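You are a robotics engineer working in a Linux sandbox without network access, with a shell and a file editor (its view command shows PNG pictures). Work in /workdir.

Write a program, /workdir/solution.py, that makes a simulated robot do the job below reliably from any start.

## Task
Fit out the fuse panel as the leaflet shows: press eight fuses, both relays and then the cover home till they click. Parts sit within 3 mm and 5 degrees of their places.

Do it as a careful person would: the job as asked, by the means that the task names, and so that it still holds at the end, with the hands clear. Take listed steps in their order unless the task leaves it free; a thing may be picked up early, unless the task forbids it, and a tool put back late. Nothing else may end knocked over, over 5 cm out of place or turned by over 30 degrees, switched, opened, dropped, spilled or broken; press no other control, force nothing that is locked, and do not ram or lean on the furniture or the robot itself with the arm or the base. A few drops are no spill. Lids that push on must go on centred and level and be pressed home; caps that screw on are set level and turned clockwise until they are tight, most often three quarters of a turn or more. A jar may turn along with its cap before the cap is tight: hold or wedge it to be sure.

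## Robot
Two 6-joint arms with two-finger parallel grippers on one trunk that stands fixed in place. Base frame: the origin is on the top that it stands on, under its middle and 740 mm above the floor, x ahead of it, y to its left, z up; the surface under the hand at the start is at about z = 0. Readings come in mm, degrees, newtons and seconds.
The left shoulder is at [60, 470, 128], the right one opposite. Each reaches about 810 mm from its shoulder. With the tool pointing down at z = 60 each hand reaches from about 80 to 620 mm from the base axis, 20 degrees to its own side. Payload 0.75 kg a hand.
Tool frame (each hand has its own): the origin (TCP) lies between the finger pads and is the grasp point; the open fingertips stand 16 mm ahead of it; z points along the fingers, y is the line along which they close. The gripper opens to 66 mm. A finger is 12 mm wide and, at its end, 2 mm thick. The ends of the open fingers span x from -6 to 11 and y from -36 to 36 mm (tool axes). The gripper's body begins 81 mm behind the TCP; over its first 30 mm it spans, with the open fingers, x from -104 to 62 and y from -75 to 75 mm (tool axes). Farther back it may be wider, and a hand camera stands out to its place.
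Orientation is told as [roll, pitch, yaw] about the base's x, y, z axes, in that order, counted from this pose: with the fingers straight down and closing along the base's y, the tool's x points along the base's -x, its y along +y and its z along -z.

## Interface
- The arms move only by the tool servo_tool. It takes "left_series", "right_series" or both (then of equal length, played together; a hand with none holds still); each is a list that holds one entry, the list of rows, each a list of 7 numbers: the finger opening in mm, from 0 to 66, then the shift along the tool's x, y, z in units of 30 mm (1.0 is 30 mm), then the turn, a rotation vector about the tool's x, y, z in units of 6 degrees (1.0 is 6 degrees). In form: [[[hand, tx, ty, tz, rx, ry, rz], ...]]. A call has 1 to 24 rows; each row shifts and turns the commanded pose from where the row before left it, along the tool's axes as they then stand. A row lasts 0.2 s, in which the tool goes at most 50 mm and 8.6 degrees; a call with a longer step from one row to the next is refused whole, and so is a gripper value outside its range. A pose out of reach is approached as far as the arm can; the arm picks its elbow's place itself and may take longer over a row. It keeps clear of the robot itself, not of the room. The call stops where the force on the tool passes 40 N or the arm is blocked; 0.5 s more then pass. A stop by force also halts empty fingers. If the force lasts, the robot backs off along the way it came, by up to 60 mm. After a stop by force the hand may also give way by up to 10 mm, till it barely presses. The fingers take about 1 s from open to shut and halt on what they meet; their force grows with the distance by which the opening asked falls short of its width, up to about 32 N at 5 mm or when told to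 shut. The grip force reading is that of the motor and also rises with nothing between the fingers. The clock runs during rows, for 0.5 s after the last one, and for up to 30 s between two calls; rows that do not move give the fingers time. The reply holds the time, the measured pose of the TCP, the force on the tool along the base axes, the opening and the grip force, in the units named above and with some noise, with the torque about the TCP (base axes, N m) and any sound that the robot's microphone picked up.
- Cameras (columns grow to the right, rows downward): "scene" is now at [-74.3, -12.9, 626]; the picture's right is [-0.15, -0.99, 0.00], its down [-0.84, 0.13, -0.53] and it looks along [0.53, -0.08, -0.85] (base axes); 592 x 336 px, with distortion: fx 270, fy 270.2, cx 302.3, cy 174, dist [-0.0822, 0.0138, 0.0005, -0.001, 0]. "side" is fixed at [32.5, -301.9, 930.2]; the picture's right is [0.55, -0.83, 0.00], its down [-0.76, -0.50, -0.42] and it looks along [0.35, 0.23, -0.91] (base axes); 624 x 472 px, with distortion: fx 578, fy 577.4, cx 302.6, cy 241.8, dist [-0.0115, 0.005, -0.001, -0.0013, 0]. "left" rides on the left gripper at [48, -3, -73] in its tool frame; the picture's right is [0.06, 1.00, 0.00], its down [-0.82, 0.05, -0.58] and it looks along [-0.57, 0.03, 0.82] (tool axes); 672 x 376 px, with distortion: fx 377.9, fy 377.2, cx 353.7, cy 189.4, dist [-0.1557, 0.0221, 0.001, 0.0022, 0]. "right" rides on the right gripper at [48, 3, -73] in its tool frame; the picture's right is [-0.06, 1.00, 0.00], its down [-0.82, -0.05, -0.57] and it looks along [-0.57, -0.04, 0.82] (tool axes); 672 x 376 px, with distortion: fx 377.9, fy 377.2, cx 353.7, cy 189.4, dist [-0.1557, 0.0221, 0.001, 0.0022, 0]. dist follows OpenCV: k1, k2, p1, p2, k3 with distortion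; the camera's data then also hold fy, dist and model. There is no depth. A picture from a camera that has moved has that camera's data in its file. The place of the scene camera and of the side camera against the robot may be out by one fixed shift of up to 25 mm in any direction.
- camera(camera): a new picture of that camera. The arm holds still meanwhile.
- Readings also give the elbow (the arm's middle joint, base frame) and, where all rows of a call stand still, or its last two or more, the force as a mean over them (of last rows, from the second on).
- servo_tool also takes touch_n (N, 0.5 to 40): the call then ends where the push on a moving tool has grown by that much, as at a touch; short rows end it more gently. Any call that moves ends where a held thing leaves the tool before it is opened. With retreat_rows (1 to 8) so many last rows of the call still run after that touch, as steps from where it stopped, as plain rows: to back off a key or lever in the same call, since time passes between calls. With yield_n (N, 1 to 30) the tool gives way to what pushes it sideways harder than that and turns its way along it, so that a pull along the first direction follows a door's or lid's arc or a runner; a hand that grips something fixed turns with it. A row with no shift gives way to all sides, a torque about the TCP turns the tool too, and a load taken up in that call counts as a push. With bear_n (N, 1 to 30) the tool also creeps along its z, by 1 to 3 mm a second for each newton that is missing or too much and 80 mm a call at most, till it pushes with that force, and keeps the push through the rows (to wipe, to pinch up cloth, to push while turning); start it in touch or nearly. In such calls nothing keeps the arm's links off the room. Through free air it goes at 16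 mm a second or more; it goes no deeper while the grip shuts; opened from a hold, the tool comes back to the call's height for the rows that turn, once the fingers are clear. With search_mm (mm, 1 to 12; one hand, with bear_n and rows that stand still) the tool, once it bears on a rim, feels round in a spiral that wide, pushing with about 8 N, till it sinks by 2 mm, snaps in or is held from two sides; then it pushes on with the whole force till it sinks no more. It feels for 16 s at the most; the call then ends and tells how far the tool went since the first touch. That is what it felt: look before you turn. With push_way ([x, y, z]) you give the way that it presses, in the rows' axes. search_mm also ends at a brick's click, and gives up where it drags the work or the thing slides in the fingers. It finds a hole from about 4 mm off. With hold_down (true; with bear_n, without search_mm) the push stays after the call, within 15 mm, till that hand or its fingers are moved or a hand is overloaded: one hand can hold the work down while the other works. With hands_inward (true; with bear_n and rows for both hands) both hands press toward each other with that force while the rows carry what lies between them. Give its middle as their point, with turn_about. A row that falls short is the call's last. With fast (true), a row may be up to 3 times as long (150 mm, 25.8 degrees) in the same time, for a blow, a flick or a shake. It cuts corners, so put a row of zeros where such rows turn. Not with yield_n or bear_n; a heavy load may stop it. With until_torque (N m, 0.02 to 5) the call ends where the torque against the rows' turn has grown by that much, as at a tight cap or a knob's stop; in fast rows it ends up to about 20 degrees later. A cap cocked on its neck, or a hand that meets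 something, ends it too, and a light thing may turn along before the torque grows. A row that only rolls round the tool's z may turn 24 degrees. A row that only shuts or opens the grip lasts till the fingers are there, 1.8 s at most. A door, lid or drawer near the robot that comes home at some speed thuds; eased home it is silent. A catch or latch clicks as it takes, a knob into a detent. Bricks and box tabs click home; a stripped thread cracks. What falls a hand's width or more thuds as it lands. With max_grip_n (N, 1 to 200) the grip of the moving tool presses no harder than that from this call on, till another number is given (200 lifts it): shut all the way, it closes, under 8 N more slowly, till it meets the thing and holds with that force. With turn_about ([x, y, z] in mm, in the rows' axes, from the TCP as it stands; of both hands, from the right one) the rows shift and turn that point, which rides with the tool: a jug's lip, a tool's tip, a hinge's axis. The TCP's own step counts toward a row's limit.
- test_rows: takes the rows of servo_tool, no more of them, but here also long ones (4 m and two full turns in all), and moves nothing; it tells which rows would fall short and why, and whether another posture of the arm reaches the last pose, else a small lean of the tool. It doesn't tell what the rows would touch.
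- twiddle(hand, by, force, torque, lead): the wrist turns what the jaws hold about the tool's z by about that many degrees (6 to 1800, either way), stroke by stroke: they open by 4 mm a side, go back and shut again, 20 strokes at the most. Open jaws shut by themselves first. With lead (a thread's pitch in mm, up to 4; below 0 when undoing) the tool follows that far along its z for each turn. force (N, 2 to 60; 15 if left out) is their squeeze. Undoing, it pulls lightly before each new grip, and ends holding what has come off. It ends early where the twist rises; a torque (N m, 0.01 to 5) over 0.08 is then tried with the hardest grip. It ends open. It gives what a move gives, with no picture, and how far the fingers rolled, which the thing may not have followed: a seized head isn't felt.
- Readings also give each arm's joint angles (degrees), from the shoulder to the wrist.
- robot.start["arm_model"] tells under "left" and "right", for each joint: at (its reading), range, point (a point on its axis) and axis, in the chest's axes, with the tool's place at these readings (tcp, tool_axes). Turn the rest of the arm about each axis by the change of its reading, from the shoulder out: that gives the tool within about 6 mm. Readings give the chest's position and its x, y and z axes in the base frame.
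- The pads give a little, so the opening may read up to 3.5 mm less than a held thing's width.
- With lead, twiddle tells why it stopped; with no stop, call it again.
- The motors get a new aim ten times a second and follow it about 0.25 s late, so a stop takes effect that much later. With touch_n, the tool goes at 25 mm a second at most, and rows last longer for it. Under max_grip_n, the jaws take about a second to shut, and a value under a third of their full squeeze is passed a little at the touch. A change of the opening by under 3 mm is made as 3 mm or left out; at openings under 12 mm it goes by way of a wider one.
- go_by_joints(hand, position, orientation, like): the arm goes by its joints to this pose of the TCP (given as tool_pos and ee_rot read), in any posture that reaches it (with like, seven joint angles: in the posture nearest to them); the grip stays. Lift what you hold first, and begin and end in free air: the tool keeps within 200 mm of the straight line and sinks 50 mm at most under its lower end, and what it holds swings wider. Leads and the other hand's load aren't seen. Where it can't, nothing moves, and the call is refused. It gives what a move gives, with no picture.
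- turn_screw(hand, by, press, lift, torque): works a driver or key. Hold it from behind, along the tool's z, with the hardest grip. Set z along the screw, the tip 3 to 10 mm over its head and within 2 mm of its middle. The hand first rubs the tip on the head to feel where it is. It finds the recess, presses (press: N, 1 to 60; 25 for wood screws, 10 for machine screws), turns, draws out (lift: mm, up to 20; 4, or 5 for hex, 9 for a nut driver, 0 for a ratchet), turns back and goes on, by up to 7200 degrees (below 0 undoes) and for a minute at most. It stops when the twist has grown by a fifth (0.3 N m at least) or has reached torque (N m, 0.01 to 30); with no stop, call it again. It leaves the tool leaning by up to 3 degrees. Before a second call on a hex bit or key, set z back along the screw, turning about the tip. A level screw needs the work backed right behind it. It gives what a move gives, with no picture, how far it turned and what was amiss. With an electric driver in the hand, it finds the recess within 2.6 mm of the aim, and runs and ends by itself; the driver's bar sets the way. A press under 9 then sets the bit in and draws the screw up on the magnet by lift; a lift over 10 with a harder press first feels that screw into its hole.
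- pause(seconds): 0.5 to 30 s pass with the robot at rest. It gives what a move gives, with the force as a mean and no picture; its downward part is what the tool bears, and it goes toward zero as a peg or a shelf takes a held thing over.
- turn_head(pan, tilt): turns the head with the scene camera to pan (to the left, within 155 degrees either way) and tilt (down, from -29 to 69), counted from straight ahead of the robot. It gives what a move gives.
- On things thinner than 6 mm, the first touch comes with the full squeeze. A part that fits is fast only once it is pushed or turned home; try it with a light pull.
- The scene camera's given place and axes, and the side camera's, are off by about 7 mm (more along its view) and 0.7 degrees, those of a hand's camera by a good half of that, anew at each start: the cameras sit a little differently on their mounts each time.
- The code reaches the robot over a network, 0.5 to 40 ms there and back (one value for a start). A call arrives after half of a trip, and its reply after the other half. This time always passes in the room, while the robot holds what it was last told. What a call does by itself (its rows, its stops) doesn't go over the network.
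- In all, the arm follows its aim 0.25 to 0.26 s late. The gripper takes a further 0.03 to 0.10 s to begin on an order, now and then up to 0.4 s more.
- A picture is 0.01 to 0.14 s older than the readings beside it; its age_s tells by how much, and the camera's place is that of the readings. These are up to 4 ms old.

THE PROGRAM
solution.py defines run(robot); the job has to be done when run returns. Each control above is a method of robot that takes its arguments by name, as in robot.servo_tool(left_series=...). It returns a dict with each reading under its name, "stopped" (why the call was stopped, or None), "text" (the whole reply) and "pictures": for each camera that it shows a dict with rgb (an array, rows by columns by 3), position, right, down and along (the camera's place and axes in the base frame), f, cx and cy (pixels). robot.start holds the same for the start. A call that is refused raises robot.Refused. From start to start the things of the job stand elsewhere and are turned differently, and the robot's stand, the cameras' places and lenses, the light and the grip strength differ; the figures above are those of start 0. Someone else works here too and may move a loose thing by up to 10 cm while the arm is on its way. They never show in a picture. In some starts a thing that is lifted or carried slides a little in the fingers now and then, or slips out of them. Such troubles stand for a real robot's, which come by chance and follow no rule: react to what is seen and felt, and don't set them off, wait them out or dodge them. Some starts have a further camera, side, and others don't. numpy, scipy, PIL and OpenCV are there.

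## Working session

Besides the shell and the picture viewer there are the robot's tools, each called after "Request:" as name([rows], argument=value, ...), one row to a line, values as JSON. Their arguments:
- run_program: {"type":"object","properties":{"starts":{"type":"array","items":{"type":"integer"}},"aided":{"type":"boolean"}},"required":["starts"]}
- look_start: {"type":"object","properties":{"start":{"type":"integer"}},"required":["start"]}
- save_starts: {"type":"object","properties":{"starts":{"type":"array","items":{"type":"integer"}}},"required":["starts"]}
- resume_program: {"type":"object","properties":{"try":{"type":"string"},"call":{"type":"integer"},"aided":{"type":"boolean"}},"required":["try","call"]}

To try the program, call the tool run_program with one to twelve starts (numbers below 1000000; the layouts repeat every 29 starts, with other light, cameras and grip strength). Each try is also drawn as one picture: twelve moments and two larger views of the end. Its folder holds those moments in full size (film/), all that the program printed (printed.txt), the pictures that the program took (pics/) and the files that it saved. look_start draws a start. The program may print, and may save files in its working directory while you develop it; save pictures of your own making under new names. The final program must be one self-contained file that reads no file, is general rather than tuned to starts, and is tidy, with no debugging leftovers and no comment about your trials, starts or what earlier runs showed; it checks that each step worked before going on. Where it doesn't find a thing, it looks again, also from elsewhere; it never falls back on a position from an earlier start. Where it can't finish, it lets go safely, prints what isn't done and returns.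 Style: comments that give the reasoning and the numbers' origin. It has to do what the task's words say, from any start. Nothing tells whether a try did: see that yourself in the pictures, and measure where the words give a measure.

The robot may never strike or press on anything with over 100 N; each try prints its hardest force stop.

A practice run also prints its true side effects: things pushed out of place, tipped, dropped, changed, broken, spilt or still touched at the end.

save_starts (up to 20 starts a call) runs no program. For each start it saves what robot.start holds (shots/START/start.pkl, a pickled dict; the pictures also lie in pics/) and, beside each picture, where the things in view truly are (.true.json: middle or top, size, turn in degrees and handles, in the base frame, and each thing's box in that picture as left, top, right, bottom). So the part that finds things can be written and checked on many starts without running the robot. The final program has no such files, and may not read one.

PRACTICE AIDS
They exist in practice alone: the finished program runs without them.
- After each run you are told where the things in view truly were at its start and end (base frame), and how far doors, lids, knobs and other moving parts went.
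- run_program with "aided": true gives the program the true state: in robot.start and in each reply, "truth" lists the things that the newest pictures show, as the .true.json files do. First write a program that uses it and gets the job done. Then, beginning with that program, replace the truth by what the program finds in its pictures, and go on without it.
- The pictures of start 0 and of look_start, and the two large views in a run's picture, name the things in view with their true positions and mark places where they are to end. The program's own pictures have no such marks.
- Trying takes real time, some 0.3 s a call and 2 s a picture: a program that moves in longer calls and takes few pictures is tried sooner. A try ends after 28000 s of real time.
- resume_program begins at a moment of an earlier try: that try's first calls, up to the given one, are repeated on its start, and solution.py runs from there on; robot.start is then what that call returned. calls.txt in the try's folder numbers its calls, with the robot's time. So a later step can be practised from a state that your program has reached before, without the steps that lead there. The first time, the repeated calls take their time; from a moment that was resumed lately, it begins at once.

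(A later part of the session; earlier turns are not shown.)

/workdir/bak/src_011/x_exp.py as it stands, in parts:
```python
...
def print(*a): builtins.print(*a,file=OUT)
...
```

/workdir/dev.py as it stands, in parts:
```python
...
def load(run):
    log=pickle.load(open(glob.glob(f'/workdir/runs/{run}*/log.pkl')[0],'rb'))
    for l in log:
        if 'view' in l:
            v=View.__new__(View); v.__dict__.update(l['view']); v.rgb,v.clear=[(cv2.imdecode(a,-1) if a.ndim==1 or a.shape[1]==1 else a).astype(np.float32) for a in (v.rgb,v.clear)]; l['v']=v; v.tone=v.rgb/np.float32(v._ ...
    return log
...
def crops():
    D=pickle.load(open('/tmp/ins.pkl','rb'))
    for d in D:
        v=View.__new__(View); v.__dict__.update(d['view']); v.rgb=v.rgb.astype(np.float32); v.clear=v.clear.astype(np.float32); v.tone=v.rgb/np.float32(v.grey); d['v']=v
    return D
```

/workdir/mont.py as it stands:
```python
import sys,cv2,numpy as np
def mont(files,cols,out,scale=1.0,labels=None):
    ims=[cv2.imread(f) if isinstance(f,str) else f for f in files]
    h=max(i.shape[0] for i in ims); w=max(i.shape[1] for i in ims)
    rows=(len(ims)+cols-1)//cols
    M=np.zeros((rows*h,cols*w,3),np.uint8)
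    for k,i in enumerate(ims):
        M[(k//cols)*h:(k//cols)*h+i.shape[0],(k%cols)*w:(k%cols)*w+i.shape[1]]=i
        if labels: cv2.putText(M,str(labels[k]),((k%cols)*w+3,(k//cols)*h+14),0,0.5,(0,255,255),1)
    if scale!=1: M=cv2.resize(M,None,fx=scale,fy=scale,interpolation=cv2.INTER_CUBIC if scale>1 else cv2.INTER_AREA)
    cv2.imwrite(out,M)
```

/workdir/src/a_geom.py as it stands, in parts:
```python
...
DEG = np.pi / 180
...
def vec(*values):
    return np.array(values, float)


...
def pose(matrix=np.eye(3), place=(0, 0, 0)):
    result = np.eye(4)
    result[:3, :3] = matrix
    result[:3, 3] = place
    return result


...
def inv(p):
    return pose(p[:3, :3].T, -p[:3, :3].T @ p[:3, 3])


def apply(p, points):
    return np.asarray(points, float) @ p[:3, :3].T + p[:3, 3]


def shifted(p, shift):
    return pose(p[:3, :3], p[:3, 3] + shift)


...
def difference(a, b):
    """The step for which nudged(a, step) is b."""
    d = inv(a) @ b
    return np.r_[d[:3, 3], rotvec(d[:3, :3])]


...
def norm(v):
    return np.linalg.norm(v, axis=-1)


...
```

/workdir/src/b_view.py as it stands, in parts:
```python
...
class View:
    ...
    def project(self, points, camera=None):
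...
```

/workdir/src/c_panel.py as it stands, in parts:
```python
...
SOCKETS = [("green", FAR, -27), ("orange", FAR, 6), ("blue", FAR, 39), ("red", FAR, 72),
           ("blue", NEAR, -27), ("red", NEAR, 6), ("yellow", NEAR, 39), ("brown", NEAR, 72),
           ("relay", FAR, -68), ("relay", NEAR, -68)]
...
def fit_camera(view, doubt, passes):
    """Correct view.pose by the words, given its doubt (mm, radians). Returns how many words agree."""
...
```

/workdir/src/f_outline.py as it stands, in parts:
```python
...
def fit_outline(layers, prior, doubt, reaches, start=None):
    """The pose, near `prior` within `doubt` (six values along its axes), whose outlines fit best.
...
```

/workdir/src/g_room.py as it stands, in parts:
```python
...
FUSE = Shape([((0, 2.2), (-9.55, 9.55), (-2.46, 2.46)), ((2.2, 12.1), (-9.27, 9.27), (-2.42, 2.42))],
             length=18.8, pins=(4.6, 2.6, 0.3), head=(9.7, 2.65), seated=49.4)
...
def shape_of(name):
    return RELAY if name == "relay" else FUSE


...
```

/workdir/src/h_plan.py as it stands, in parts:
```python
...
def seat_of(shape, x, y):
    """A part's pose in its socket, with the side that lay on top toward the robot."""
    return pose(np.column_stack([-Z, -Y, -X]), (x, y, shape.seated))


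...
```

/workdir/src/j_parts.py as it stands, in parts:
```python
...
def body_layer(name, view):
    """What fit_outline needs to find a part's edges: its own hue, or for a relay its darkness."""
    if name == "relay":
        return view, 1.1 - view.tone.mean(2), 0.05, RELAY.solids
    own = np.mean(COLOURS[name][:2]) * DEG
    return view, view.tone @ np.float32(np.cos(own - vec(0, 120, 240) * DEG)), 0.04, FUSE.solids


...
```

View /workdir/v/a.png

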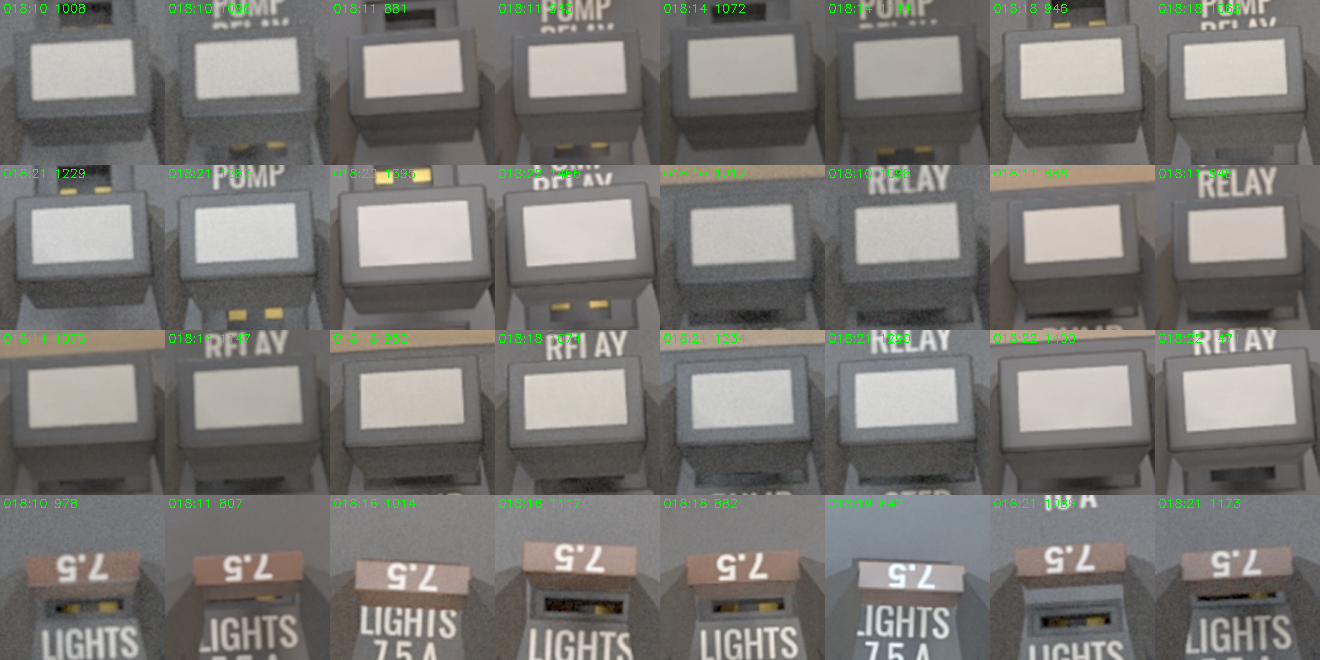

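```bash
cd /workdir && cat > t.py <<'E'
from dev import *
D=crops()
def lay(kind,name,v):
    _,hue,fl,_=body_layer(name,v); H=[shape_of(name).head]
    return v,{'hue':hue,'max':v.tone.max(2),'sum':hue+0.5*v.tone.max(2),'sum2':hue+v.tone.max(2)}[kind],0.04,H
neg=[]; pos=[]
for r,ts in (('018_start19',(850,1100)),('018_start25',(523,700)),('018_start16',(1226,1300))):
    for l in load(r):
        if l['kind']=='pic' and ts[0]<l['t']<ts[1] and 'name' in l and l['tag']!='pick':
            v=l['v']
            if 'fitted' in l: v.pose=l['fitted']
            else: fit_camera(v,(4,DEG),(True,True,False,False))
            neg.append((l['name'],v,shifted(seat_of(FUSE,*((30,39) if '25' in r else (-17,72))),Z)))
for r in ('018_start19','018_start22','018_start21','018_start8','018_start14','018_start10'):
    for l in load(r):
        if l['kind']=='pic' and l['tag']=='up' and l.get('name','relay')!='relay' and not(r=='018_start19' and l['t']>850):
            v=l['v']; v.pose=l['fitted']; j=np.argmin([norm(l['part'][:2,3]-(x,y)) for _,x,y in SOCKETS]); pos.append((l['name'],v,shifted(seat_of(FUSE,*SOCKETS[j][1:]),Z)))
for kind in('hue','max','sum','sum2'):
    R=[]
    for d in D:
        if d['tag']=='ins2' and d['name']!='relay':
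            f,(s,)=fit_outline([lay(kind,d['name'],d['v'])],d['P'],vec(.1,.75,2,DEG,DEG,DEG),(10,6,3,2)); R.append((s,difference(d['P'],f)[2]))
    R=np.array(R); print(kind,'share',np.percentile(R[:,0],(0,3,10,50)),'h',np.percentile(R[:,1],(10,25,50,75,90)))
    for nm,S in(('neg',neg),('pos',pos)):
        print('  ',nm,np.sort([fit_outline([lay(kind,n,v)],P,vec(.1,1.5,2,DEG,DEG,DEG),(10,6,3,2))[1][0] for n,v,P in S])[slice(-8,None) if nm=='neg' else slice(8)])
E
python3 t.py
```

```text
hue share [0.53 0.56 0.8  0.98] h [-0.14 -0.04  0.04  0.1   0.17]
   neg [0.5  0.5  0.5  0.5  0.51 0.51 0.57 0.58]
   pos [0.34 0.41 0.51 0.68 0.75 0.75 0.76 0.78]
max share [0.5  0.54 0.76 0.95] h [-0.14 -0.03  0.03  0.12  0.18]
   neg [0.48 0.49 0.5  0.5  0.5  0.5  0.52 0.53]
   pos [0.5  0.54 0.78 0.8  0.81 0.81 0.84 0.84]
sum share [0.54 0.77 0.88 1.  ] h [-0.14 -0.02  0.03  0.09  0.16]
   neg [0.5  0.5  0.5  0.5  0.51 0.54 0.55 0.58]
   pos [0.39 0.53 0.8  0.84 0.88 0.88 0.89 0.9 ]
sum2 share [0.46 0.72 0.8  1.  ] h [-0.15 -0.03  0.03  0.09  0.18]
   neg [0.49 0.5  0.5  0.5  0.5  0.52 0.55 0.56]
   pos [0.43 0.53 0.78 0.81 0.84 0.86 0.87 0.95]
```

```bash
cd /workdir && cat > t.py <<'E'
from dev import *
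D=crops(); rng=np.random.default_rng(0)
LY=vec(4,4,1,.5*DEG,.5*DEG,5*DEG)
def fit(d,P,axes,doubt,reaches,kind):
    name,v=d['name'],d['v']; sh=shape_of(name); frame=pose(axes,apply(P,sh.middle)); local=inv(frame)@P
    L=[body_layer(name,v)]
    if kind: L.append((v,1.1-{'min':v.tone.min(2),'mean':v.tone.mean(2)}[kind],0.05,[sh.head]))
    f,s=fit_outline([(*l,[apply(local,x) for x in so]) for *l,so in L],frame,doubt,reaches)
    return f@local,s
sel=[d for d in D if d['name']!='relay' and d['tag'] in('take','t0')]
for kind in(None,'min','mean'):
    bad=[];SH=[]
    for d in sel:
        res=[]
        for dx in(-3,0,3):
            P=shifted(d['P']@pose(place=(dx,1.5,0)),Z*0); P[2,3]=2.46
            f,s=fit(d,P,np.eye(3),LY,(16,12,6,3,2),kind); res.append(d['v'].project(apply(f,(0,0,0)))[1]); SH.append(max(s))
        if np.ptp(res)>1.5: bad.append('%s/%.0f/%s'%(d['run'],d['t'],d['name'][:3]))
    print(kind,len(sel),len(bad),bad[:14],np.percentile(SH,(0,1,3,10,50)))
E
time python3 t.py
```

```text
None 271 8 ['018:11/338/gre', '018:11/468/blu', '018:11/606/blu', '018:11/792/bro', '018:14/520/blu', '018:14/984/bro', '018:16/1204/bro', '018:28/827/bro'] [0.   0.33 0.46 0.84 0.92]
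min 271 19 ['018:10/305/gre', '018:10/966/bro', '018:11/335/gre', '018:11/338/gre', '018:11/466/blu', '018:11/468/blu', '018:11/534/red', '018:11/606/blu', '018:11/609/blu', '018:11/689/red', '018:11/792/bro', '018:11/794/bro', '018:14/338/gre', '018:14/520/blu'] [0.   0.47 0.69 0.89 0.96]
mean 271 13 ['018:10/305/gre', '018:10/966/bro', '018:11/338/gre', '018:11/689/red', '018:11/792/bro', '018:11/794/bro', '018:14/338/gre', '018:14/520/blu', '018:14/978/bro', '018:14/984/bro', '018:16/916/bro', '018:16/959/bro', '018:28/827/bro'] [0.   0.46 0.85 0.91 0.97]
real	0m52.715s
user	0m52.284s
sys	0m0.600s
```

```bash
cd /workdir && cp -r src bak/src_018 && wc -l src/*.py && cat build.sh && cat src/a_geom.py src/b_view.py src/c_panel.py
```

```text
    87 src/a_geom.py
    61 src/b_view.py
   101 src/c_panel.py
    52 src/d_chain.py
   226 src/e_arm.py
    77 src/f_outline.py
   173 src/g_room.py
   169 src/h_plan.py
    44 src/i_ready.py
    96 src/j_parts.py
    95 src/k_locate.py
    68 src/l_fixtures.py
   139 src/m_survey.py
    73 src/n_choose.py
   220 src/o_handle.py
    68 src/p_cover.py
   181 src/q_job.py
    36 src/x_exp.py
    28 src/x_log.py
  1994 total
#!/bin/bash
cd /workdir; cat src/[a-v]_*.py $(for f in "$@"; do echo src/$f; done) > solution.py; python3 -m py_compile solution.py
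python3 lint.py
from itertools import islice, product

import cv2
import numpy as np
from scipy import ndimage
from scipy.spatial.transform import Rotation

# ---------------------------------------------------------------- geometry
# Lengths are in mm and angles in radians unless a name says otherwise. A pose is a 4 x 4 matrix.

DEG = np.pi / 180
X, Y, Z = np.eye(3)


def vec(*values):
    return np.array(values, float)


def rot(rotvec):
    return cv2.Rodrigues(np.asarray(rotvec, float))[0]


def rotvec(matrix):
    return Rotation.from_matrix(matrix).as_rotvec()


def pose(matrix=np.eye(3), place=(0, 0, 0)):
    result = np.eye(4)
    result[:3, :3] = matrix
    result[:3, 3] = place
    return result


def flat_pose(x, y, yaw, z=0.0):
    return pose(rot(Z * yaw), (x, y, z))


def inv(p):
    return pose(p[:3, :3].T, -p[:3, :3].T @ p[:3, 3])


def apply(p, points):
    return np.asarray(points, float) @ p[:3, :3].T + p[:3, 3]


def shifted(p, shift):
    return pose(p[:3, :3], p[:3, 3] + shift)


def nudged(p, step):
    """The pose shifted by step[:3] and turned by step[3:], both along its own axes."""
    return p @ pose(rot(step[3:]), step[:3])


def difference(a, b):
    """The step for which nudged(a, step) is b."""
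    d = inv(a) @ b
    return np.r_[d[:3, 3], rotvec(d[:3, :3])]


def yaw_of(p):
    return np.arctan2(p[1, 0], p[0, 0])


def norm(v):
    return np.linalg.norm(v, axis=-1)


def pointing_down(yaw=0.0, lean=0.0):
    """Tool axes with the fingers down; lean > 0 lifts the side of the hand's camera."""
    return rot(Z * yaw) @ rot(Y * (np.pi + lean))


def solve(residuals, start, steps, rounds=8, soft=None):
    """Gauss-Newton with numeric slopes; residuals beyond `soft` lose their weight (Cauchy)."""
    x = np.array(start, float)
    steps = np.broadcast_to(steps, x.shape)
    for _ in range(rounds):
        r = residuals(x)
        slopes = np.array([residuals(x + d) - r for d in np.diag(steps)]).T
        weight = np.ones_like(r) if soft is None else 1 / np.sqrt(1 + (r / soft) ** 2)
        change = np.linalg.lstsq(slopes * weight[:, None], -r * weight, rcond=None)[0]
        x += change * steps
        if np.abs(change).max() < 0.1:
            break
    return x



# ---------------------------------------------------------------- pictures

class View:
    """A picture, its lens, and the camera's pose: `given` by the robot, `pose` as best known."""

    def __init__(self, picture):
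        self.rgb = picture["rgb"].astype(np.float32)
        self.focal = vec(picture["f"], picture["fy"])
        self.middle = vec(picture["cx"], picture["cy"])
        self.dist = np.array(picture["dist"], float)
        axes = np.column_stack([picture[key] for key in ("right", "down", "along")])
        self.given = self.pose = pose(rot(rotvec(axes)), picture["position"])
        self.tone = None  # the picture in units of the bare table's colour
        self.clear = np.ones(self.rgb.shape[:2], np.float32)  # 0 where the fingers hide the scene

    def project(self, points, camera=None):
        local = apply(inv(self.pose if camera is None else camera), points)
        depth = np.maximum(local[..., 2], 1e-3)
        x, y = local[..., 0] / depth, local[..., 1] / depth
        r2 = np.minimum(x * x + y * y, 2.5)  # beyond the picture's corners the lens model folds back
        k1, k2, p1, p2, k3 = self.dist
        radial = 1 + r2 * (k1 + r2 * (k2 + r2 * k3))
        bent = np.stack([x * radial + 2 * p1 * x * y + p2 * (r2 + 2 * x * x),
                         y * radial + 2 * p2 * x * y + p1 * (r2 + 2 * y * y)], -1)
        return np.clip(bent * self.focal + self.middle, -9999, 9999)

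    def rays(self, pixels):
        """Lines of sight in the camera's axes, of depth 1."""
        bent = (np.asarray(pixels, float) - self.middle) / self.focal
        flat = cv2.undistortPointsIter(bent.reshape(-1, 1, 2), np.eye(3), self.dist, None, None,
                                       (cv2.TERM_CRITERIA_COUNT, 30, 0))[:, 0]
        return np.c_[flat, np.ones(len(flat))].reshape(bent.shape[:-1] + (3,))

    def hit(self, pixels, height):
        rays = self.rays(pixels) @ self.pose[:3, :3].T
        return self.pose[:3, 3] + rays * ((height - self.pose[2, 3]) / rays[..., 2:])

    def shows(self, pixels):
        """Which of a list of pixels lie in the picture and beside the fingers."""
        return read_at(self.clear, pixels[None])[0] > 0.99 if len(pixels) else np.zeros(0, bool)

    def sample(self, image, points):
        """An image of this view's size, read at a grid of points in the room; 0 outside the picture."""
        return read_at(image, self.project(points))


def read_at(image, pixels):
    return cv2.remap(image, pixels.astype(np.float32), None, cv2.INTER_LINEAR)


def grid(x_span, y_span, step, height):
    """Points of a level plane: rows go along x, columns along y."""
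    x, y = np.meshgrid(np.arange(x_span[0], x_span[1] + step / 2, step),
                       np.arange(y_span[0], y_span[1] + step / 2, step), indexing="ij")
    return np.stack([x, y, np.full(x.shape, float(height))], -1)


def within(points, centre, half):
    return (np.abs(points[..., :len(half)] - centre) <= half).all(-1)


# ---------------------------------------------------------------- the panel
# The panel is screwed down, so it serves as the frame of the room: the origin is on the table
# under its middle, x points away from the robot, y to the left. All sizes were measured in
# rectified pictures.

PLATE_TOP = 40.0
PLATE, TIER, BOARD = vec(51, 94), vec(57, 100), vec(72, 118)  # half sizes of its three steps
FAR, NEAR = 30.0, -17.0  # x of the two rows of sockets

# The leaflet's steps 2 to 4 in its order: the part and the middle of its socket.
SOCKETS = [("green", FAR, -27), ("orange", FAR, 6), ("blue", FAR, 39), ("red", FAR, 72),
           ("blue", NEAR, -27), ("red", NEAR, 6), ("yellow", NEAR, 39), ("brown", NEAR, 72),
           ("relay", FAR, -68), ("relay", NEAR, -68)]

# The white words by the sockets are sharp landmarks: x and y of the ink's centroid, y of the
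# word's middle, and its length. All are 7 mm high, and each pair of rows is one label.
WORDS = np.array([
    (21.22, 72.67, 72.4, 17.8), (12.89, 72.37, 72.4, 13.0),  # PUMP 10 A
    (21.02, 39.52, 39.4, 21.1), (12.92, 39.55, 39.5, 13.0),  # FRIDGE 15 A
    (20.97, 6.34, 6.3, 17.3), (12.79, 6.43, 6.4, 9.6),  # HOOD 5 A
    (20.87, -26.89, -26.8, 16.5), (12.84, -26.62, -26.8, 13.8),  # SLIDE 30 A
    (16.65, -67.72, -68.0, 17.9), (8.19, -67.41, -68.0, 18.6),  # PUMP RELAY
    (-26.21, 71.98, 72.3, 21.3), (-34.50, 71.96, 72.4, 14.5),  # LIGHTS 7.5 A
    (-25.90, 39.56, 39.3, 14.5), (-34.52, 39.95, 39.6, 13.9),  # STEP 20 A
    (-26.20, 6.19, 6.4, 10.9), (-34.45, 6.29, 6.3, 13.1),  # FAN 10 A
    (-26.15, -26.76, -26.7, 22.5), (-34.45, -26.76, -26.8, 13.0),  # HEATER 15 A
    (-30.44, -67.79, -68.0, 14.5), (-38.74, -67.36, -68.0, 18.6)])  # STEP RELAY


def match_panel(view, x_span, y_span, yaws, scales=(1.0,)):
    """Lay the picture flat and slide a drawing of the ten labels over its small bright spots.

    Returns the correlation, the panel's pose and the scale at which it fits best.
    """
    step, half = 2.0, vec(56, 100)
    stencil = grid(*np.c_[-half, half], step, PLATE_TOP)
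    area = grid(x_span + half[0] * vec(-1, 1), y_span + half[1] * vec(-1, 1), step, PLATE_TOP)
    light = view.sample(cv2.GaussianBlur(view.rgb.min(2), (0, 0), 0.8), area) + 8
    ground = cv2.morphologyEx(light, cv2.MORPH_OPEN, np.ones((11, 11)))  # 22 mm: higher than a label
    ink = np.clip(np.log(light / ground), 0, 0.7) * (view.sample(view.clear, area) > 0.99)
    best = 0.0, np.eye(4), 1.0
    for yaw in yaws:
        for scale in scales:
            local = stencil @ rot(Z * yaw) / scale
            drawing = np.any([within(local, (x, y), (4, length / 2)) for x, _, y, length in WORDS], axis=0)
            scores = cv2.matchTemplate(ink, cv2.GaussianBlur(np.float32(drawing), (0, 0), 1), cv2.TM_CCOEFF_NORMED)
            row, column = np.unravel_index(scores.argmax(), scores.shape)
            if scores.max() > best[0]:
                best = scores.max(), flat_pose(x_span[0] + row * step, y_span[0] + column * step, yaw), scale
    return best


def sight_words(view, rough):
    """Centroids of the words (if rough: of whole labels) that are in full view: (points, pixels)."""
    white = view.rgb.min(2)  # coloured fuses are dark in their weakest channel
    points, pixels = [], []
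    for words in WORDS.reshape(-1, 2 if rough else 1, 4):
        x, y = np.average(words[:, :2], axis=0, weights=words[:, 3])
        half = vec(np.ptp(words[:, 0]) / 2 + 3.5, words[:, 3].max() / 2)
        middle = vec(words[:, 0].mean(), words[0, 2])
        reach = half + (vec(6, 5) if rough else vec(0.6, 2))  # lines are 1.2 apart, labels over 10
        window = grid(*np.c_[middle - reach, middle + reach], 0.25, PLATE_TOP)
        if view.sample(view.clear, window)[within(window, middle, half + 0.5)].min() < 0.99:
            continue
        patch = view.sample(white, window) * (view.sample(view.clear, window) > 0.99)
        ground, peak = np.percentile(patch[patch > 0], (15, 97))
        ink = np.clip((patch - ground) / (peak - ground + 1) - 0.2, 0, 0.6)
        inked = window[ink > 0.25][:, :2]
        # A word that is partly hidden, or has something bright beside it, has the wrong size.
        if peak < 1.35 * ground or not len(inked) or np.abs(np.ptp(inked, axis=0) - 2 * half).max() > (4 if rough else 1.3):
            continue
        points.append((x, y, PLATE_TOP))
        pixels.append(view.project(np.average(window.reshape(-1, 3), axis=0, weights=ink.ravel())))
    return np.reshape(points, (-1, 3)), np.reshape(pixels, (-1, 2))


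def fit_camera(view, doubt, passes):
    """Correct view.pose by the words, given its doubt (mm, radians). Returns how many words agree."""
    before, spread = view.pose, np.repeat(doubt, 3)
    for rough in passes:
        points, pixels = sight_words(view, rough)
        if not len(points):
            return 0
        noise = 1.5 if rough else 0.3  # pixels

        def residuals(step):
            return np.r_[(view.project(points, nudged(before, step)) - pixels).ravel() / noise, step / spread]

        start = solve(residuals, difference(before, view.pose), np.repeat((0.05, 2e-4), 3), 2)
        view.pose = nudged(before, solve(residuals, start, np.repeat((0.05, 2e-4), 3), soft=2))
    return int((norm(view.project(points) - pixels) < 1.2).sum())


def lock_on(view):
    """Find the camera's pose from the panel when it may be off by several cm and degrees."""
    _, seen, scale = match_panel(view, (-70, 70), (-70, 70), np.arange(-9, 10, 3) * DEG, (0.92, 0.96, 1, 1.04, 1.08))
    view.pose = inv(seen) @ view.pose
    view.pose[:3, 3] = (view.pose[:3, 3] - Z * PLATE_TOP) / scale + Z * PLATE_TOP
    return fit_camera(view, (30, 6 * DEG), (True, True, True, False, False))
```

```bash
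cd /workdir && cat src/d_chain.py src/e_arm.py
```

```text
# ---------------------------------------------------------------- arms

class Chain:
    """One arm as waist, shoulder, elbow and a roll-pitch-roll wrist, with sizes from arm_model.

    Joint values are those of the right arm; the left one, its mirror image, counts three of them
    the other way round.
    """

    def __init__(self, model, chest):
        used = [0, 1, 3, 4, 5, 6]
        points = np.array(model["point"])[used]
        mirror = np.sign(model["axis"][0][2])
        self.shoulder = points[1] + chest
        upper, fore = points[2] - points[1], points[4] - points[2]
        self.lengths = norm(upper), norm(fore), norm(model["tcp"] - points[4])
        self.crank = np.arccos(upper[2] / norm(upper)) * np.sign(upper[:2] @ fore[:2]) - model["at"][1] * DEG
        limits = np.array(model["range"])[used] * vec(mirror, 1, 1, mirror, 1, mirror)[:, None] * DEG
        self.low, self.high = limits.min(1), limits.max(1)
        # Turned 76.8 degrees inward the arm meets the robot's body (test_rows says so).
        self.low[0], self.high[0] = sorted(vec(-60, 76.6) * mirror * DEG)

    def elbow(self, q):
        return self.shoulder + rot(Z * q[0]) @ rot(Y * (q[1] + self.crank)) @ Z * self.lengths[0]

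    def forward(self, q):
        fore = rot(Z * q[0]) @ rot(Y * (q[1] + q[2]))
        axes = fore @ rot(Z * q[3]) @ rot(Y * q[4]) @ rot(Z * q[5])
        return pose(axes, self.elbow(q) + fore[:, 2] * self.lengths[1] + axes[:, 2] * self.lengths[2])

    def joints(self, p):
        """Joint values with the elbow up and the wrist bent down; a wrist out of reach is pulled in."""
        upper, fore, hand = self.lengths
        wrist = p[:3, 3] - p[:3, 2] * hand - self.shoulder
        span = min(norm(wrist), upper + fore - 1e-6)
        slope = np.arctan2(norm(wrist[:2]), wrist[2])
        at_shoulder = np.arccos(np.clip((upper ** 2 + span ** 2 - fore ** 2) / (2 * upper * span), -1, 1))
        at_wrist = np.arccos(np.clip((fore ** 2 + span ** 2 - upper ** 2) / (2 * fore * span), -1, 1))
        waist, lift = np.arctan2(wrist[1], wrist[0]), slope - at_shoulder - self.crank
        m = (rot(Z * waist) @ rot(Y * (slope + at_wrist))).T @ p[:3, :3]
        return vec(waist, lift, slope + at_wrist - lift, np.arctan2(m[1, 2], m[0, 2]),
                   np.arccos(np.clip(m[2, 2], -1, 1)), np.arctan2(m[2, 1], -m[2, 0]))

    def margin(self, q):
        """How far the joints are from their stops, a stretched elbow and a straight wrist.

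        The waist counts threefold: it bears no weight, and a degree of it moves the hand a long way.
        """
        stops = np.minimum(q - self.low, self.high - q) * vec(3, 1, 1, 1, 1, 1)
        return min(stops.min(), q[2] - self.crank - 14 * DEG, q[4] - 15 * DEG)



class Setback(Exception):
    """A step did not work out; the caller makes the arm safe, looks again and tries anew."""


OPEN = 66.0
TIP_HALF = 5.0  # a finger ends in a straight edge 10 mm long, along the hand's x

# Outline of a finger, measured in the other hand's pictures: depth behind the tip, x from and to,
# and y of the inner and outer face beyond half the opening.
FINGER = np.array([(0, -5, 5, 0, 1.5), (25, -15, 13, 1.5, 13), (45, -23, 22, 3, 22), (65, -31, 34, 5, 24),
                   (85, -33, 34, 6, 24)])

# Joint stiffness in N mm per radian, from the force readings against the joints' lag.
STIFFNESS = vec(400, 150, 250, 100, 200, 50) * 1e3

# Friction lets a joint stand still while its aim turns round; this is a little under that angle.
SLACK = vec(0.25, 1.0, 0.6, 0, 0, 0) * DEG


class Arm:
    """An arm with its camera. Its `hand` pose lies in the panel's frame, midway between the tips.

    The readings are off by some mm and degrees, so the hand is reckoned through a model that is
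    fitted to views of the panel: base pose, an offset for each joint, and the camera's mount. The
    tips are then measured in the camera's own picture, which ties them to all that it sees.
    """

    def __init__(self, robot, side, room):
        self.robot, self.side, self.room = robot, side, room
        self.chain = Chain(robot.start["arm_model"][side], robot.start["chest position"])
        self.clicks = 0
        self.read(robot.start)
        self.given_mount = inv(self.chain.forward(self.q)) @ View(robot.start["pictures"][side]).given
        self.first_base = room.robot_base
        self.model = np.zeros(18)
        self.base, self.offsets, self.mount = self.unpack(self.model)
        self.tips = inv(self.given_mount) @ pose(place=16 * Z)  # the hand's pose as the camera sees it
        self.tips_doubt = 8.0
        self.trim = np.eye(4)  # what the last close look at the panel adds to the model
        self.sightings, self.brightest, self.grey = [], 0, 128
        self.gap_aim = OPEN
        self.held, self.load = None, np.zeros((0, 3))  # the thing in the fingers, and points on it in the hand's frame
        self.resume()

    # ---- model

    def unpack(self, model):
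        return nudged(np.eye(4), model[:6]) @ self.first_base, model[6:12], nudged(self.given_mount, model[12:])

    def camera_at(self, q):
        return self.trim @ self.base @ self.chain.forward(q + self.offsets) @ self.mount

    def hand_at(self, q):
        return self.camera_at(q) @ self.tips

    def joints_for(self, hand):
        return self.chain.joints(inv(self.trim @ self.base) @ hand @ inv(self.mount @ self.tips)) - self.offsets

    @property
    def hand(self):
        return self.hand_at(self.q)

    def learn(self, view):
        """Fit the model anew, with one more view whose pose is known from the panel."""
        self.sightings.append((self.q, view.pose @ self.tips))
        # Doubts: the first guess of the panel on a level table, the joints' zeros, the mount.
        doubt = np.r_[30, 30, 2, vec(0.2, 0.2, 4, 2, 2, 2, 2, 2, 2) * DEG, 6, 6, 6, vec(0.6, 0.6, 0.6) * DEG]
        scatter = np.repeat((0.5, 0.3 * DEG), 3)

        def residuals(model):
            base, offsets, mount = self.unpack(model)
            misses = [difference(seen, base @ self.chain.forward(q + offsets) @ mount @ self.tips) / scatter
                      for q, seen in self.sightings]
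            return np.r_[np.ravel(misses), model / doubt]

        self.model = solve(residuals, self.model, doubt / 100, 4, 3 if len(self.sightings) > 4 else None)
        self.base, self.offsets, self.mount = self.unpack(self.model)

    # ---- seeing

    def framed(self, picture, gap):
        """A view of this hand's camera, with the fingers at that opening masked out."""
        view = View(picture)
        view.pose = self.camera_at(self.q)
        for way in (-1, 1):
            outline = np.array([[(x, way * (gap / 2 + y), -row[0]) for x in row[1:3] for y in row[3:]] for row in FINGER])
            for piece in zip(outline, outline[1:]):
                ahead = np.maximum(apply(self.tips, np.vstack(piece)), (-np.inf, -np.inf, 6))  # their roots lie beside the lens
                pixels = view.project(ahead, np.eye(4))
                cv2.fillConvexPoly(view.clear, cv2.convexHull(pixels.round().astype(np.int32)), 0)
        margin = 2 * int(4 * self.tips_doubt) + 1  # a mm at the tips is four pixels
        view.clear = cv2.erode(view.clear, np.ones((margin, margin)))
        return view

    def look(self):
        reply = self.robot.camera(camera=self.side)
        self.listen(reply)
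        view = self.framed(reply["pictures"][self.side], self.gap + (self.held is not None))
        if self.gap > OPEN - 1:
            self.brightest = np.maximum(self.brightest, view.rgb.mean(2))
        colour = self.room.table_colour(view)
        self.grey = self.grey if colour is None else colour
        view.tone = view.rgb / np.float32(self.grey)
        return view

    def find_tips(self, view):
        """Measure the open fingers' tips: they are what stayed dark in all pictures so far."""
        corners = []
        for way in (-1, 1):
            expected = view.project(apply(self.tips, (TIP_HALF, way * OPEN / 2, 0)), np.eye(4))
            window = expected + grid((-70, 70), (-70, 70), 0.25, 0)[..., :2]
            patch = cv2.GaussianBlur(read_at(self.brightest, window), (0, 0), 1.5)
            dark, light = np.percentile(patch, (8, 70))
            labels, _ = ndimage.label(patch < (dark + light) / 2)
            finger = window[labels == np.bincount(labels[labels > 0], minlength=2).argmax()]
            if light < 1.5 * dark or not len(finger):
                return False
            corners.append(finger[np.argmax(finger @ vec(-way, -1))] + vec(-way, -1) * 0.4)  # blur rounds it off
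        rays = view.rays(corners)
        depths, miss = np.linalg.lstsq(np.c_[-rays[0], rays[1]], OPEN * self.tips[:3, 1], rcond=None)[:2]
        found = pose(self.tips[:3, :3], depths @ rays / 2 - TIP_HALF * self.tips[:3, 0])
        if miss[0] > 1.5 ** 2 or norm(difference(self.tips, found)) > 20:
            return False
        self.sightings = [(q, seen @ inv(self.tips) @ found) for q, seen in self.sightings]
        self.tips, self.tips_doubt = found, 0.5
        return True

    # ---- moving

    def listen(self, reply):
        self.clicks += any(sound in str(reply.get("heard")) for sound in ("snap", "click"))

    def read(self, reply):
        self.listen(reply)
        axes = Rotation.from_euler("xyz", reply[self.side + "_ee_rot"], degrees=True).as_matrix()
        self.q = self.chain.joints(pose(axes @ pointing_down(), reply[self.side + "_tool_pos"]))
        self.gap = reply[self.side + "_finger_gap"]
        self.force = np.array(reply[self.side + "_force"])
        self.reply = reply

    def resume(self):
        """Rows count from the robot's own aim, which a stop changes: set it to where the arm is."""
        tool = self.chain.forward(self.q)
        angles = Rotation.from_matrix(tool[:3, :3] @ pointing_down().T).as_euler("xyz", degrees=True)
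        self.aim, self.slack = self.q, np.zeros(6)
        try:
            self.read(self.robot.go_by_joints(hand=self.side, position=tool[:3, 3].tolist(), orientation=angles.tolist(),
                                              like=self.reply[self.side + "_joint angles"]))
        except self.robot.Refused as refusal:
            print("The arm keeps its old aim, which is near:", refusal)

    def play(self, path, gap=None):
        """Go through a list of joint values, in as many rows as the servo's limits ask for."""
        self.gap_aim = self.gap_aim if gap is None else float(np.clip(gap, 0, OPEN))
        rows = []
        for goal in np.clip(np.reshape(path, (-1, 6)), self.chain.low, self.chain.high):
            count = 1
            while True:
                poses = [self.chain.forward(q) for q in np.linspace(self.aim, goal, count + 1)]
                steps = np.array([difference(a, b) for a, b in zip(poses, poses[1:])])
                excess = max(norm(steps[:, :3]).max() / 40, norm(steps[:, 3:]).max() / (8.4 * DEG))
                if excess <= 1:
                    break
                count = max(count + 1, int(count * excess))
            rows += [[self.gap_aim, *(step[:3] / 30).tolist(), *(step[3:] / (6 * DEG)).tolist()] for step in steps]
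            self.slack = np.clip(self.slack + goal - self.aim, -SLACK / 2, SLACK / 2)
            self.aim = goal
        for first in range(0, len(rows), 24):
            clicks = self.clicks
            self.read(self.robot.servo_tool(**{self.side + "_series": [rows[first:first + 24]]}))
            if self.reply["stopped"] or "out of reach" in self.reply["text"]:
                stopped, clicked, self.aim = self.reply["stopped"], self.clicks > clicks, self.q
                if clicked or not stopped:
                    self.resume()
                if clicked:  # it was the jolt of a part going home
                    return
                raise Setback(stopped or "the arm fell short")

    def rest(self, rows=1, gap=None):
        self.play([self.aim] * rows, gap)

    def line(self, start, goal, pace=15.0):
        """Joint values along a straight way between two hand poses, `pace` mm a row."""
        step = difference(start, goal)
        count = int(np.ceil(max(norm(step[:3]) / pace, norm(step[3:]) / (4 * DEG), 1)))
        return [self.joints_for(nudged(start, step * k / count)) for k in range(1, count + 1)]

    def shift(self, by, pace=15.0, gap=None):
        aimed = self.hand_at(self.aim)
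        self.play(self.line(aimed, shifted(aimed, by), pace), gap)

    def steer(self, goal):
        """Turn each joint by what it is off; one that turns round has its slack taken up as well."""
        hand = self.hand
        turn = rotvec(goal[:3, :3] @ hand[:3, :3].T)
        turn *= np.clip(1 - 0.4 * DEG / (norm(turn) + 1e-9), 0, 0.8)  # the servo is deaf to 0.4 degrees
        want = self.joints_for(pose(rot(turn) @ hand[:3, :3], goal[:3, 3])) - self.q
        take_up = (np.sign(want) * SLACK / 2 - self.slack) * np.clip(np.abs(want) / (0.08 * DEG), 0, 1)
        count = 1 + int(norm(goal[:3, 3] - hand[:3, 3]) / 10)
        self.play(np.linspace(self.aim + take_up, self.aim + take_up + want, count + 1)[1:])

    def sink(self, goal, within=0.6):
        """Come down onto a pose in shrinking steps; false if something holds the hand up before.

        The shoulder's slack is over a centimetre in height, so fine moves only ever go down.
        """
        stuck = 0.0
        for _ in range(12):
            miss = self.hand[:3, 3] - goal[:3, 3]
            if miss[2] < 0.5 and (norm(miss[:2]) < within or miss[2] < -0.5):
                break
            drop = max(miss[2] - max(min(0.3 * miss[2], 4), 2 * (norm(miss[:2]) - within)) * (miss[2] > 1.5), 0)
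            self.steer(shifted(goal, Z * (miss[2] - drop)))
            sunk = miss[2] + goal[2, 3] - self.hand[2, 3]
            stuck = stuck + drop if sunk < 0.25 * drop else 0.0
            if stuck > 5:
                return False
        return True

    def yielding(self, force, point):
        """How far to aim the joints ahead so that their springs push with `force` at `point`."""
        local = apply(inv(self.hand), point)
        slopes = [(apply(self.hand_at(self.q + d), local) - point) / 1e-4 for d in np.eye(6) * 1e-4]
        return np.array(slopes) @ force / STIFFNESS
```

```bash
cd /workdir && cat src/o_handle.py
```

```text
# ---------------------------------------------------------------- handling a part

# How far a part may be from where it is expected: shifts and turns along the room's or the hand's axes.
LYING = vec(4, 4, 1.0, 0.5 * DEG, 0.5 * DEG, 5 * DEG)
IN_HAND = vec(2, 0.7, 2, 1.5 * DEG, 5 * DEG, 1.5 * DEG)


def refit(part, view, axes, doubt, reaches=(16, 12, 6, 3, 2)):
    """Correct a part's pose by its outline, with `doubt` along some axes; false if it does not fit."""
    frame = pose(axes, part.middle)
    local = inv(frame) @ part.pose
    sight = part.middle - view.pose[:3, 3]
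    layers = [body_layer(part.name, view)]
    if part.shape is RELAY and sight @ part.pose[:3, 0] > 0.7 * norm(sight):
        layers.append(head_layer(part.name, view))
    layers = [(*layer, [apply(local, solid) for solid in solids]) for *layer, solids in layers]
    found, shares = fit_outline(layers, frame, doubt, reaches)
    dbg('  refit', TAG[0], np.round(shares, 2), difference(frame, found) / np.repeat((1, DEG), 3)); note(part=found @ local, name=part.name)  #D
    if max(shares) > 0.45:
        part.pose = found @ local
    return max(shares) > 0.45


def come_down_on(arm, room, part, grip, gap, height):
    """Look once more from `height` over the part, then sink the open fingers round it."""
    travel(arm, room, shifted(part.pose @ grip, Z * height), gap)
    level = part.pose[2, 3]
    if not refit(part, arm.look(), np.eye(3), LYING):
        raise room.lose(part, part.middle, "the part is no longer there")
    part.pose[2, 3] = level
    arm.sink(part.pose @ grip)
    dbg('  sunk', arm.hand[:3, 3] - (part.pose @ grip)[:3, 3], arm.force)  #D
    if arm.hand[2, 3] > (part.pose @ grip)[2, 3] + 3:
        raise room.lose(part, part.middle, "the fingers landed on something")


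def grasp(arm, thing, p, points):
    arm.rest(1, 0)
    dbg('  gap', arm.gap)  #D
    if arm.gap < 1.5:
        raise arm.room.lose(thing, p[:3, 3], "the fingers shut on nothing")
    arm.held, arm.in_hand = thing, inv(arm.hand) @ p
    arm.load = apply(arm.in_hand, points)


def let_go(arm, gap, rise):
    arm.held, arm.load = None, np.zeros((0, 3))
    arm.rest(1, gap)
    arm.shift(Z * rise)


def look_again(arms, arm, room, part, point):
    """Measure how a part has come to lie, beginning with the view from where the hand is."""
    part.pose = shifted(part.pose, point - part.middle)
    found = examine(arms, room, part.name, point, room.top_under(point), arm.look())
    if found is None:
        raise room.lose(part, point, "the part is not where it was left")
    part.pose = found.pose


def lay_down(arms, arm, room, put, gap):
    part = arm.held
    travel(arm, room, shifted(put, Z * 12))
    arm.sink(put, 1.5)
    point = apply(arm.hand, arm.load.mean(0)) * vec(1, 1, 0) + Z * part.shape.half[2]
    let_go(arm, gap, 65)
    look_again(arms, arm, room, part, point)


def drag(arms, room, part, arm, hand, shift):
    """The pads grip better than the table does, so a part follows the tips that press on it."""
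    park_others(arms, arm, room)
    TAG[0] = 'drag'  #D
    come_down_on(arm, room, part, inv(part.pose) @ shifted(hand, -Z), 0, 45)
    goal = arm.hand[:3, 3] + shift
    for _ in range(3):  # friction holds the soft arm back
        arm.shift((goal - arm.hand[:3, 3]) * vec(0.8, 0.8, 0), pace=4)
        dbg('  drag', arm.hand[:3, 3] - hand[:3, 3], arm.force)  #D
    moved = (arm.hand[:3, 3] - goal + shift) * vec(1, 1, 0)
    arm.shift(Z * 70)
    arm.rest(1, OPEN)
    look_again(arms, arm, room, part, part.middle + moved)


def fetch(arms, room, part, arm, hand, gap, put):
    """Pinch a part as it lies, and lay it where it can be taken properly."""
    park_others(arms, arm, room)
    TAG[0] = 'pick'  #D
    come_down_on(arm, room, part, inv(part.pose) @ hand, gap, 45)
    grasp(arm, part, part.pose, corners_of(part.shape.whole))
    TAG[0] = 'put'  #D
    lay_down(arms, arm, room, put, gap)


def take(arm, room, part, grip):
    """Take a lying part by the sides of its head, and measure how it sits in the fingers."""
    TAG[0] = 'take'  #D
    come_down_on(arm, room, part, grip, part.shape.take_gap, 22)
    TAG[0] = 't0'; refit(Part(part.name, part.pose), arm.look(), np.eye(3), LYING)  #D
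    lying = inv(arm.hand) @ part.pose
    grasp(arm, part, part.pose, corners_of(part.shape.whole))
    if abs(arm.gap - 2 * part.shape.half[1] + 1) > 2:
        raise Setback("the part lies askew in the fingers")
    # The fingers have centred the part and turned it square.
    squared = pose(grip[:3, :3].T, lying[:3, 3] * vec(1, 0, 1))
    arm.shift(Z * 50)
    TAG[0] = 'lift'  #D
    part.pose = arm.hand @ squared
    if not refit(part, arm.look(), arm.hand[:3, :3], IN_HAND, (12, 8, 4, 2)):
        raise Setback("the part does not sit in the fingers as it should")
    arm.in_hand = inv(arm.hand) @ part.pose
    dbg('  grip', grip[:3, 3], inv(arm.in_hand)[:3, 3])  #D


def head_shows(name, view, p, tolerance):
    """Whether a part's head shows at that pose, to within `tolerance` across its thickness."""
    doubt = vec(0.1, tolerance, 2, DEG, DEG, DEG)
    found, (share,) = fit_outline([head_layer(name, view)], p, doubt, (10, 6, 3, 2))
    dbg('  head', round(share, 2), difference(p, found)[1:3]); note(part=found, name=name)  #D
    return share > 0.35 and abs(difference(p, found)[2]) < tolerance


def fix_by_words(arm):
    """Take a picture over the panel and let its words put the last touch to the arm's model."""
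    view = arm.look()
    before = view.pose
    agree = fit_camera(view, (1.5, 0.4 * DEG), (False, False))
    if agree < 2:
        view.pose = before
        agree = fit_camera(view, (4, 1.0 * DEG), (True, True, False, False))
    dbg('  fix', agree, difference(before @ arm.tips, view.pose @ arm.tips) / np.repeat((1, DEG), 3)); note(fitted=view.pose)  #D
    if agree < 2:
        view.pose = before
    arm.trim = view.pose @ inv(before) @ arm.trim
    return view


def press(arm, point, most):
    """Push straight down at a point, 3 N harder each time, till something clicks; then ease off."""
    start, spring, clicks = arm.aim, arm.yielding(-Z, point), arm.clicks
    for force in range(3, most + 1, 3):
        arm.play([start + spring * force])
        dbg('  press', force, arm.hand[:3, 3], arm.force, arm.gap)  #D
        if arm.clicks > clicks or norm(arm.force) > 33:  # the robot stops by itself at 40 N
            break
    arm.play([start])
    return arm.clicks > clicks


def seat_held(arm, seat, entry, point, most):
    """Steer what is held down into its seat from `entry` over it, and press. Returns whether it clicked."""
    clicks = arm.clicks
    for height in np.arange(entry, -1, -2):
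        arm.steer(shifted(seat @ inv(arm.in_hand), Z * height))
        proud = (arm.hand @ arm.in_hand)[2, 3] - seat[2, 3]
        dbg('  down', round(height, 1), (arm.hand @ arm.in_hand)[:2, 3] - seat[:2, 3], round(proud, 1), arm.force)  #D
        if proud - height > 2.5:
            break
    return arm.clicks > clicks or press(arm, point, most)


def insert(arm, room, part, seat):
    """Stand the held part in its socket and press it till it clicks; then let go."""
    grip = inv(arm.in_hand)
    entry = PLATE_TOP + part.shape.whole[0, 1] - part.shape.seated  # this high over its seat the pins meet the plate
    TAG[0] = 'ins'  #D
    # Over the far row the fingers hide most of the words, so the first look is from between the rows.
    lookout = shifted(seat @ grip, vec(min(-seat[0, 3], 0), 0, entry + 14))
    travel(arm, room, shifted(lookout, Z * 8))
    arm.sink(lookout, 1.5)
    fix_by_words(arm)
    for _ in range(3):
        arm.sink(shifted(seat @ grip, Z * (entry + 4)))
        view = fix_by_words(arm)
        # The slots catch pins that are 1.5 mm off; a part that has slid by half of that is taken anew.
        if not head_shows(part.name, view, view.pose @ arm.tips @ arm.in_hand, 0.75):
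            raise Setback("the part has slid in the fingers")
        clicked = seat_held(arm, seat, entry, seat[:3, 3], 24)
        proud = (arm.hand @ arm.in_hand)[2, 3] - seat[2, 3]
        if clicked or (proud < 3 and head_shows(part.name, fix_by_words(arm), shifted(seat, Z), 1.5)):
            let_go(arm, opening(2 * part.shape.half[1], 3), 45)
            arm.trim, part.pose, part.home = np.eye(4), seat, clicked
            TAG[0] = 'up'; head_shows(part.name, fix_by_words(arm), seat, 2); arm.trim = np.eye(4)  #D
            if clicked:
                return
            raise room.lose(part, part.middle, "the part stands in its socket but has not clicked")
        dbg('  MISSED', proud); arm.look()  #D
        arm.shift(Z * 25)
    raise Setback("the pins do not find their slots")


def stands_in(arms, room, name, seat):
    """Whether a part of that name shows upright in that socket."""
    view = close_look(arms, room, seat[:3, 3], 175)
    if view is None:
        return False
    fit_camera(view, (4, DEG), (True, True, False, False))
    return head_shows(name, view, shifted(seat, Z), 1.5)


def poke(arms, room, part):
    """Press a part that stands in its socket home with the shut fingertips."""
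    top = part.pose[:3, 3]
    TAG[0] = 'poke'  #D
    for lean, yaw, arm in product(vec(0, 12, 24) * DEG, vec(90, -90) * DEG, arms):
        hand = pose(pointing_down(yaw, lean), top + Z * (4 + TIP_HALF * np.sin(lean)))  # the tips' edge along its head
        if room.allows(arm, hand, 0, part):
            park_others(arms, arm, room)
            travel(arm, room, shifted(hand, Z * 20), 0)
            arm.sink(shifted(hand, Z * 8))
            fix_by_words(arm)
            clicks = arm.clicks
            arm.sink(shifted(hand, -Z * 3))
            part.home = arm.clicks > clicks or press(arm, top, 27)
            arm.shift(Z * 45)
            arm.trim = np.eye(4)
            break
    if not part.home:
        raise room.lose(part, top, "the part does not click")
```

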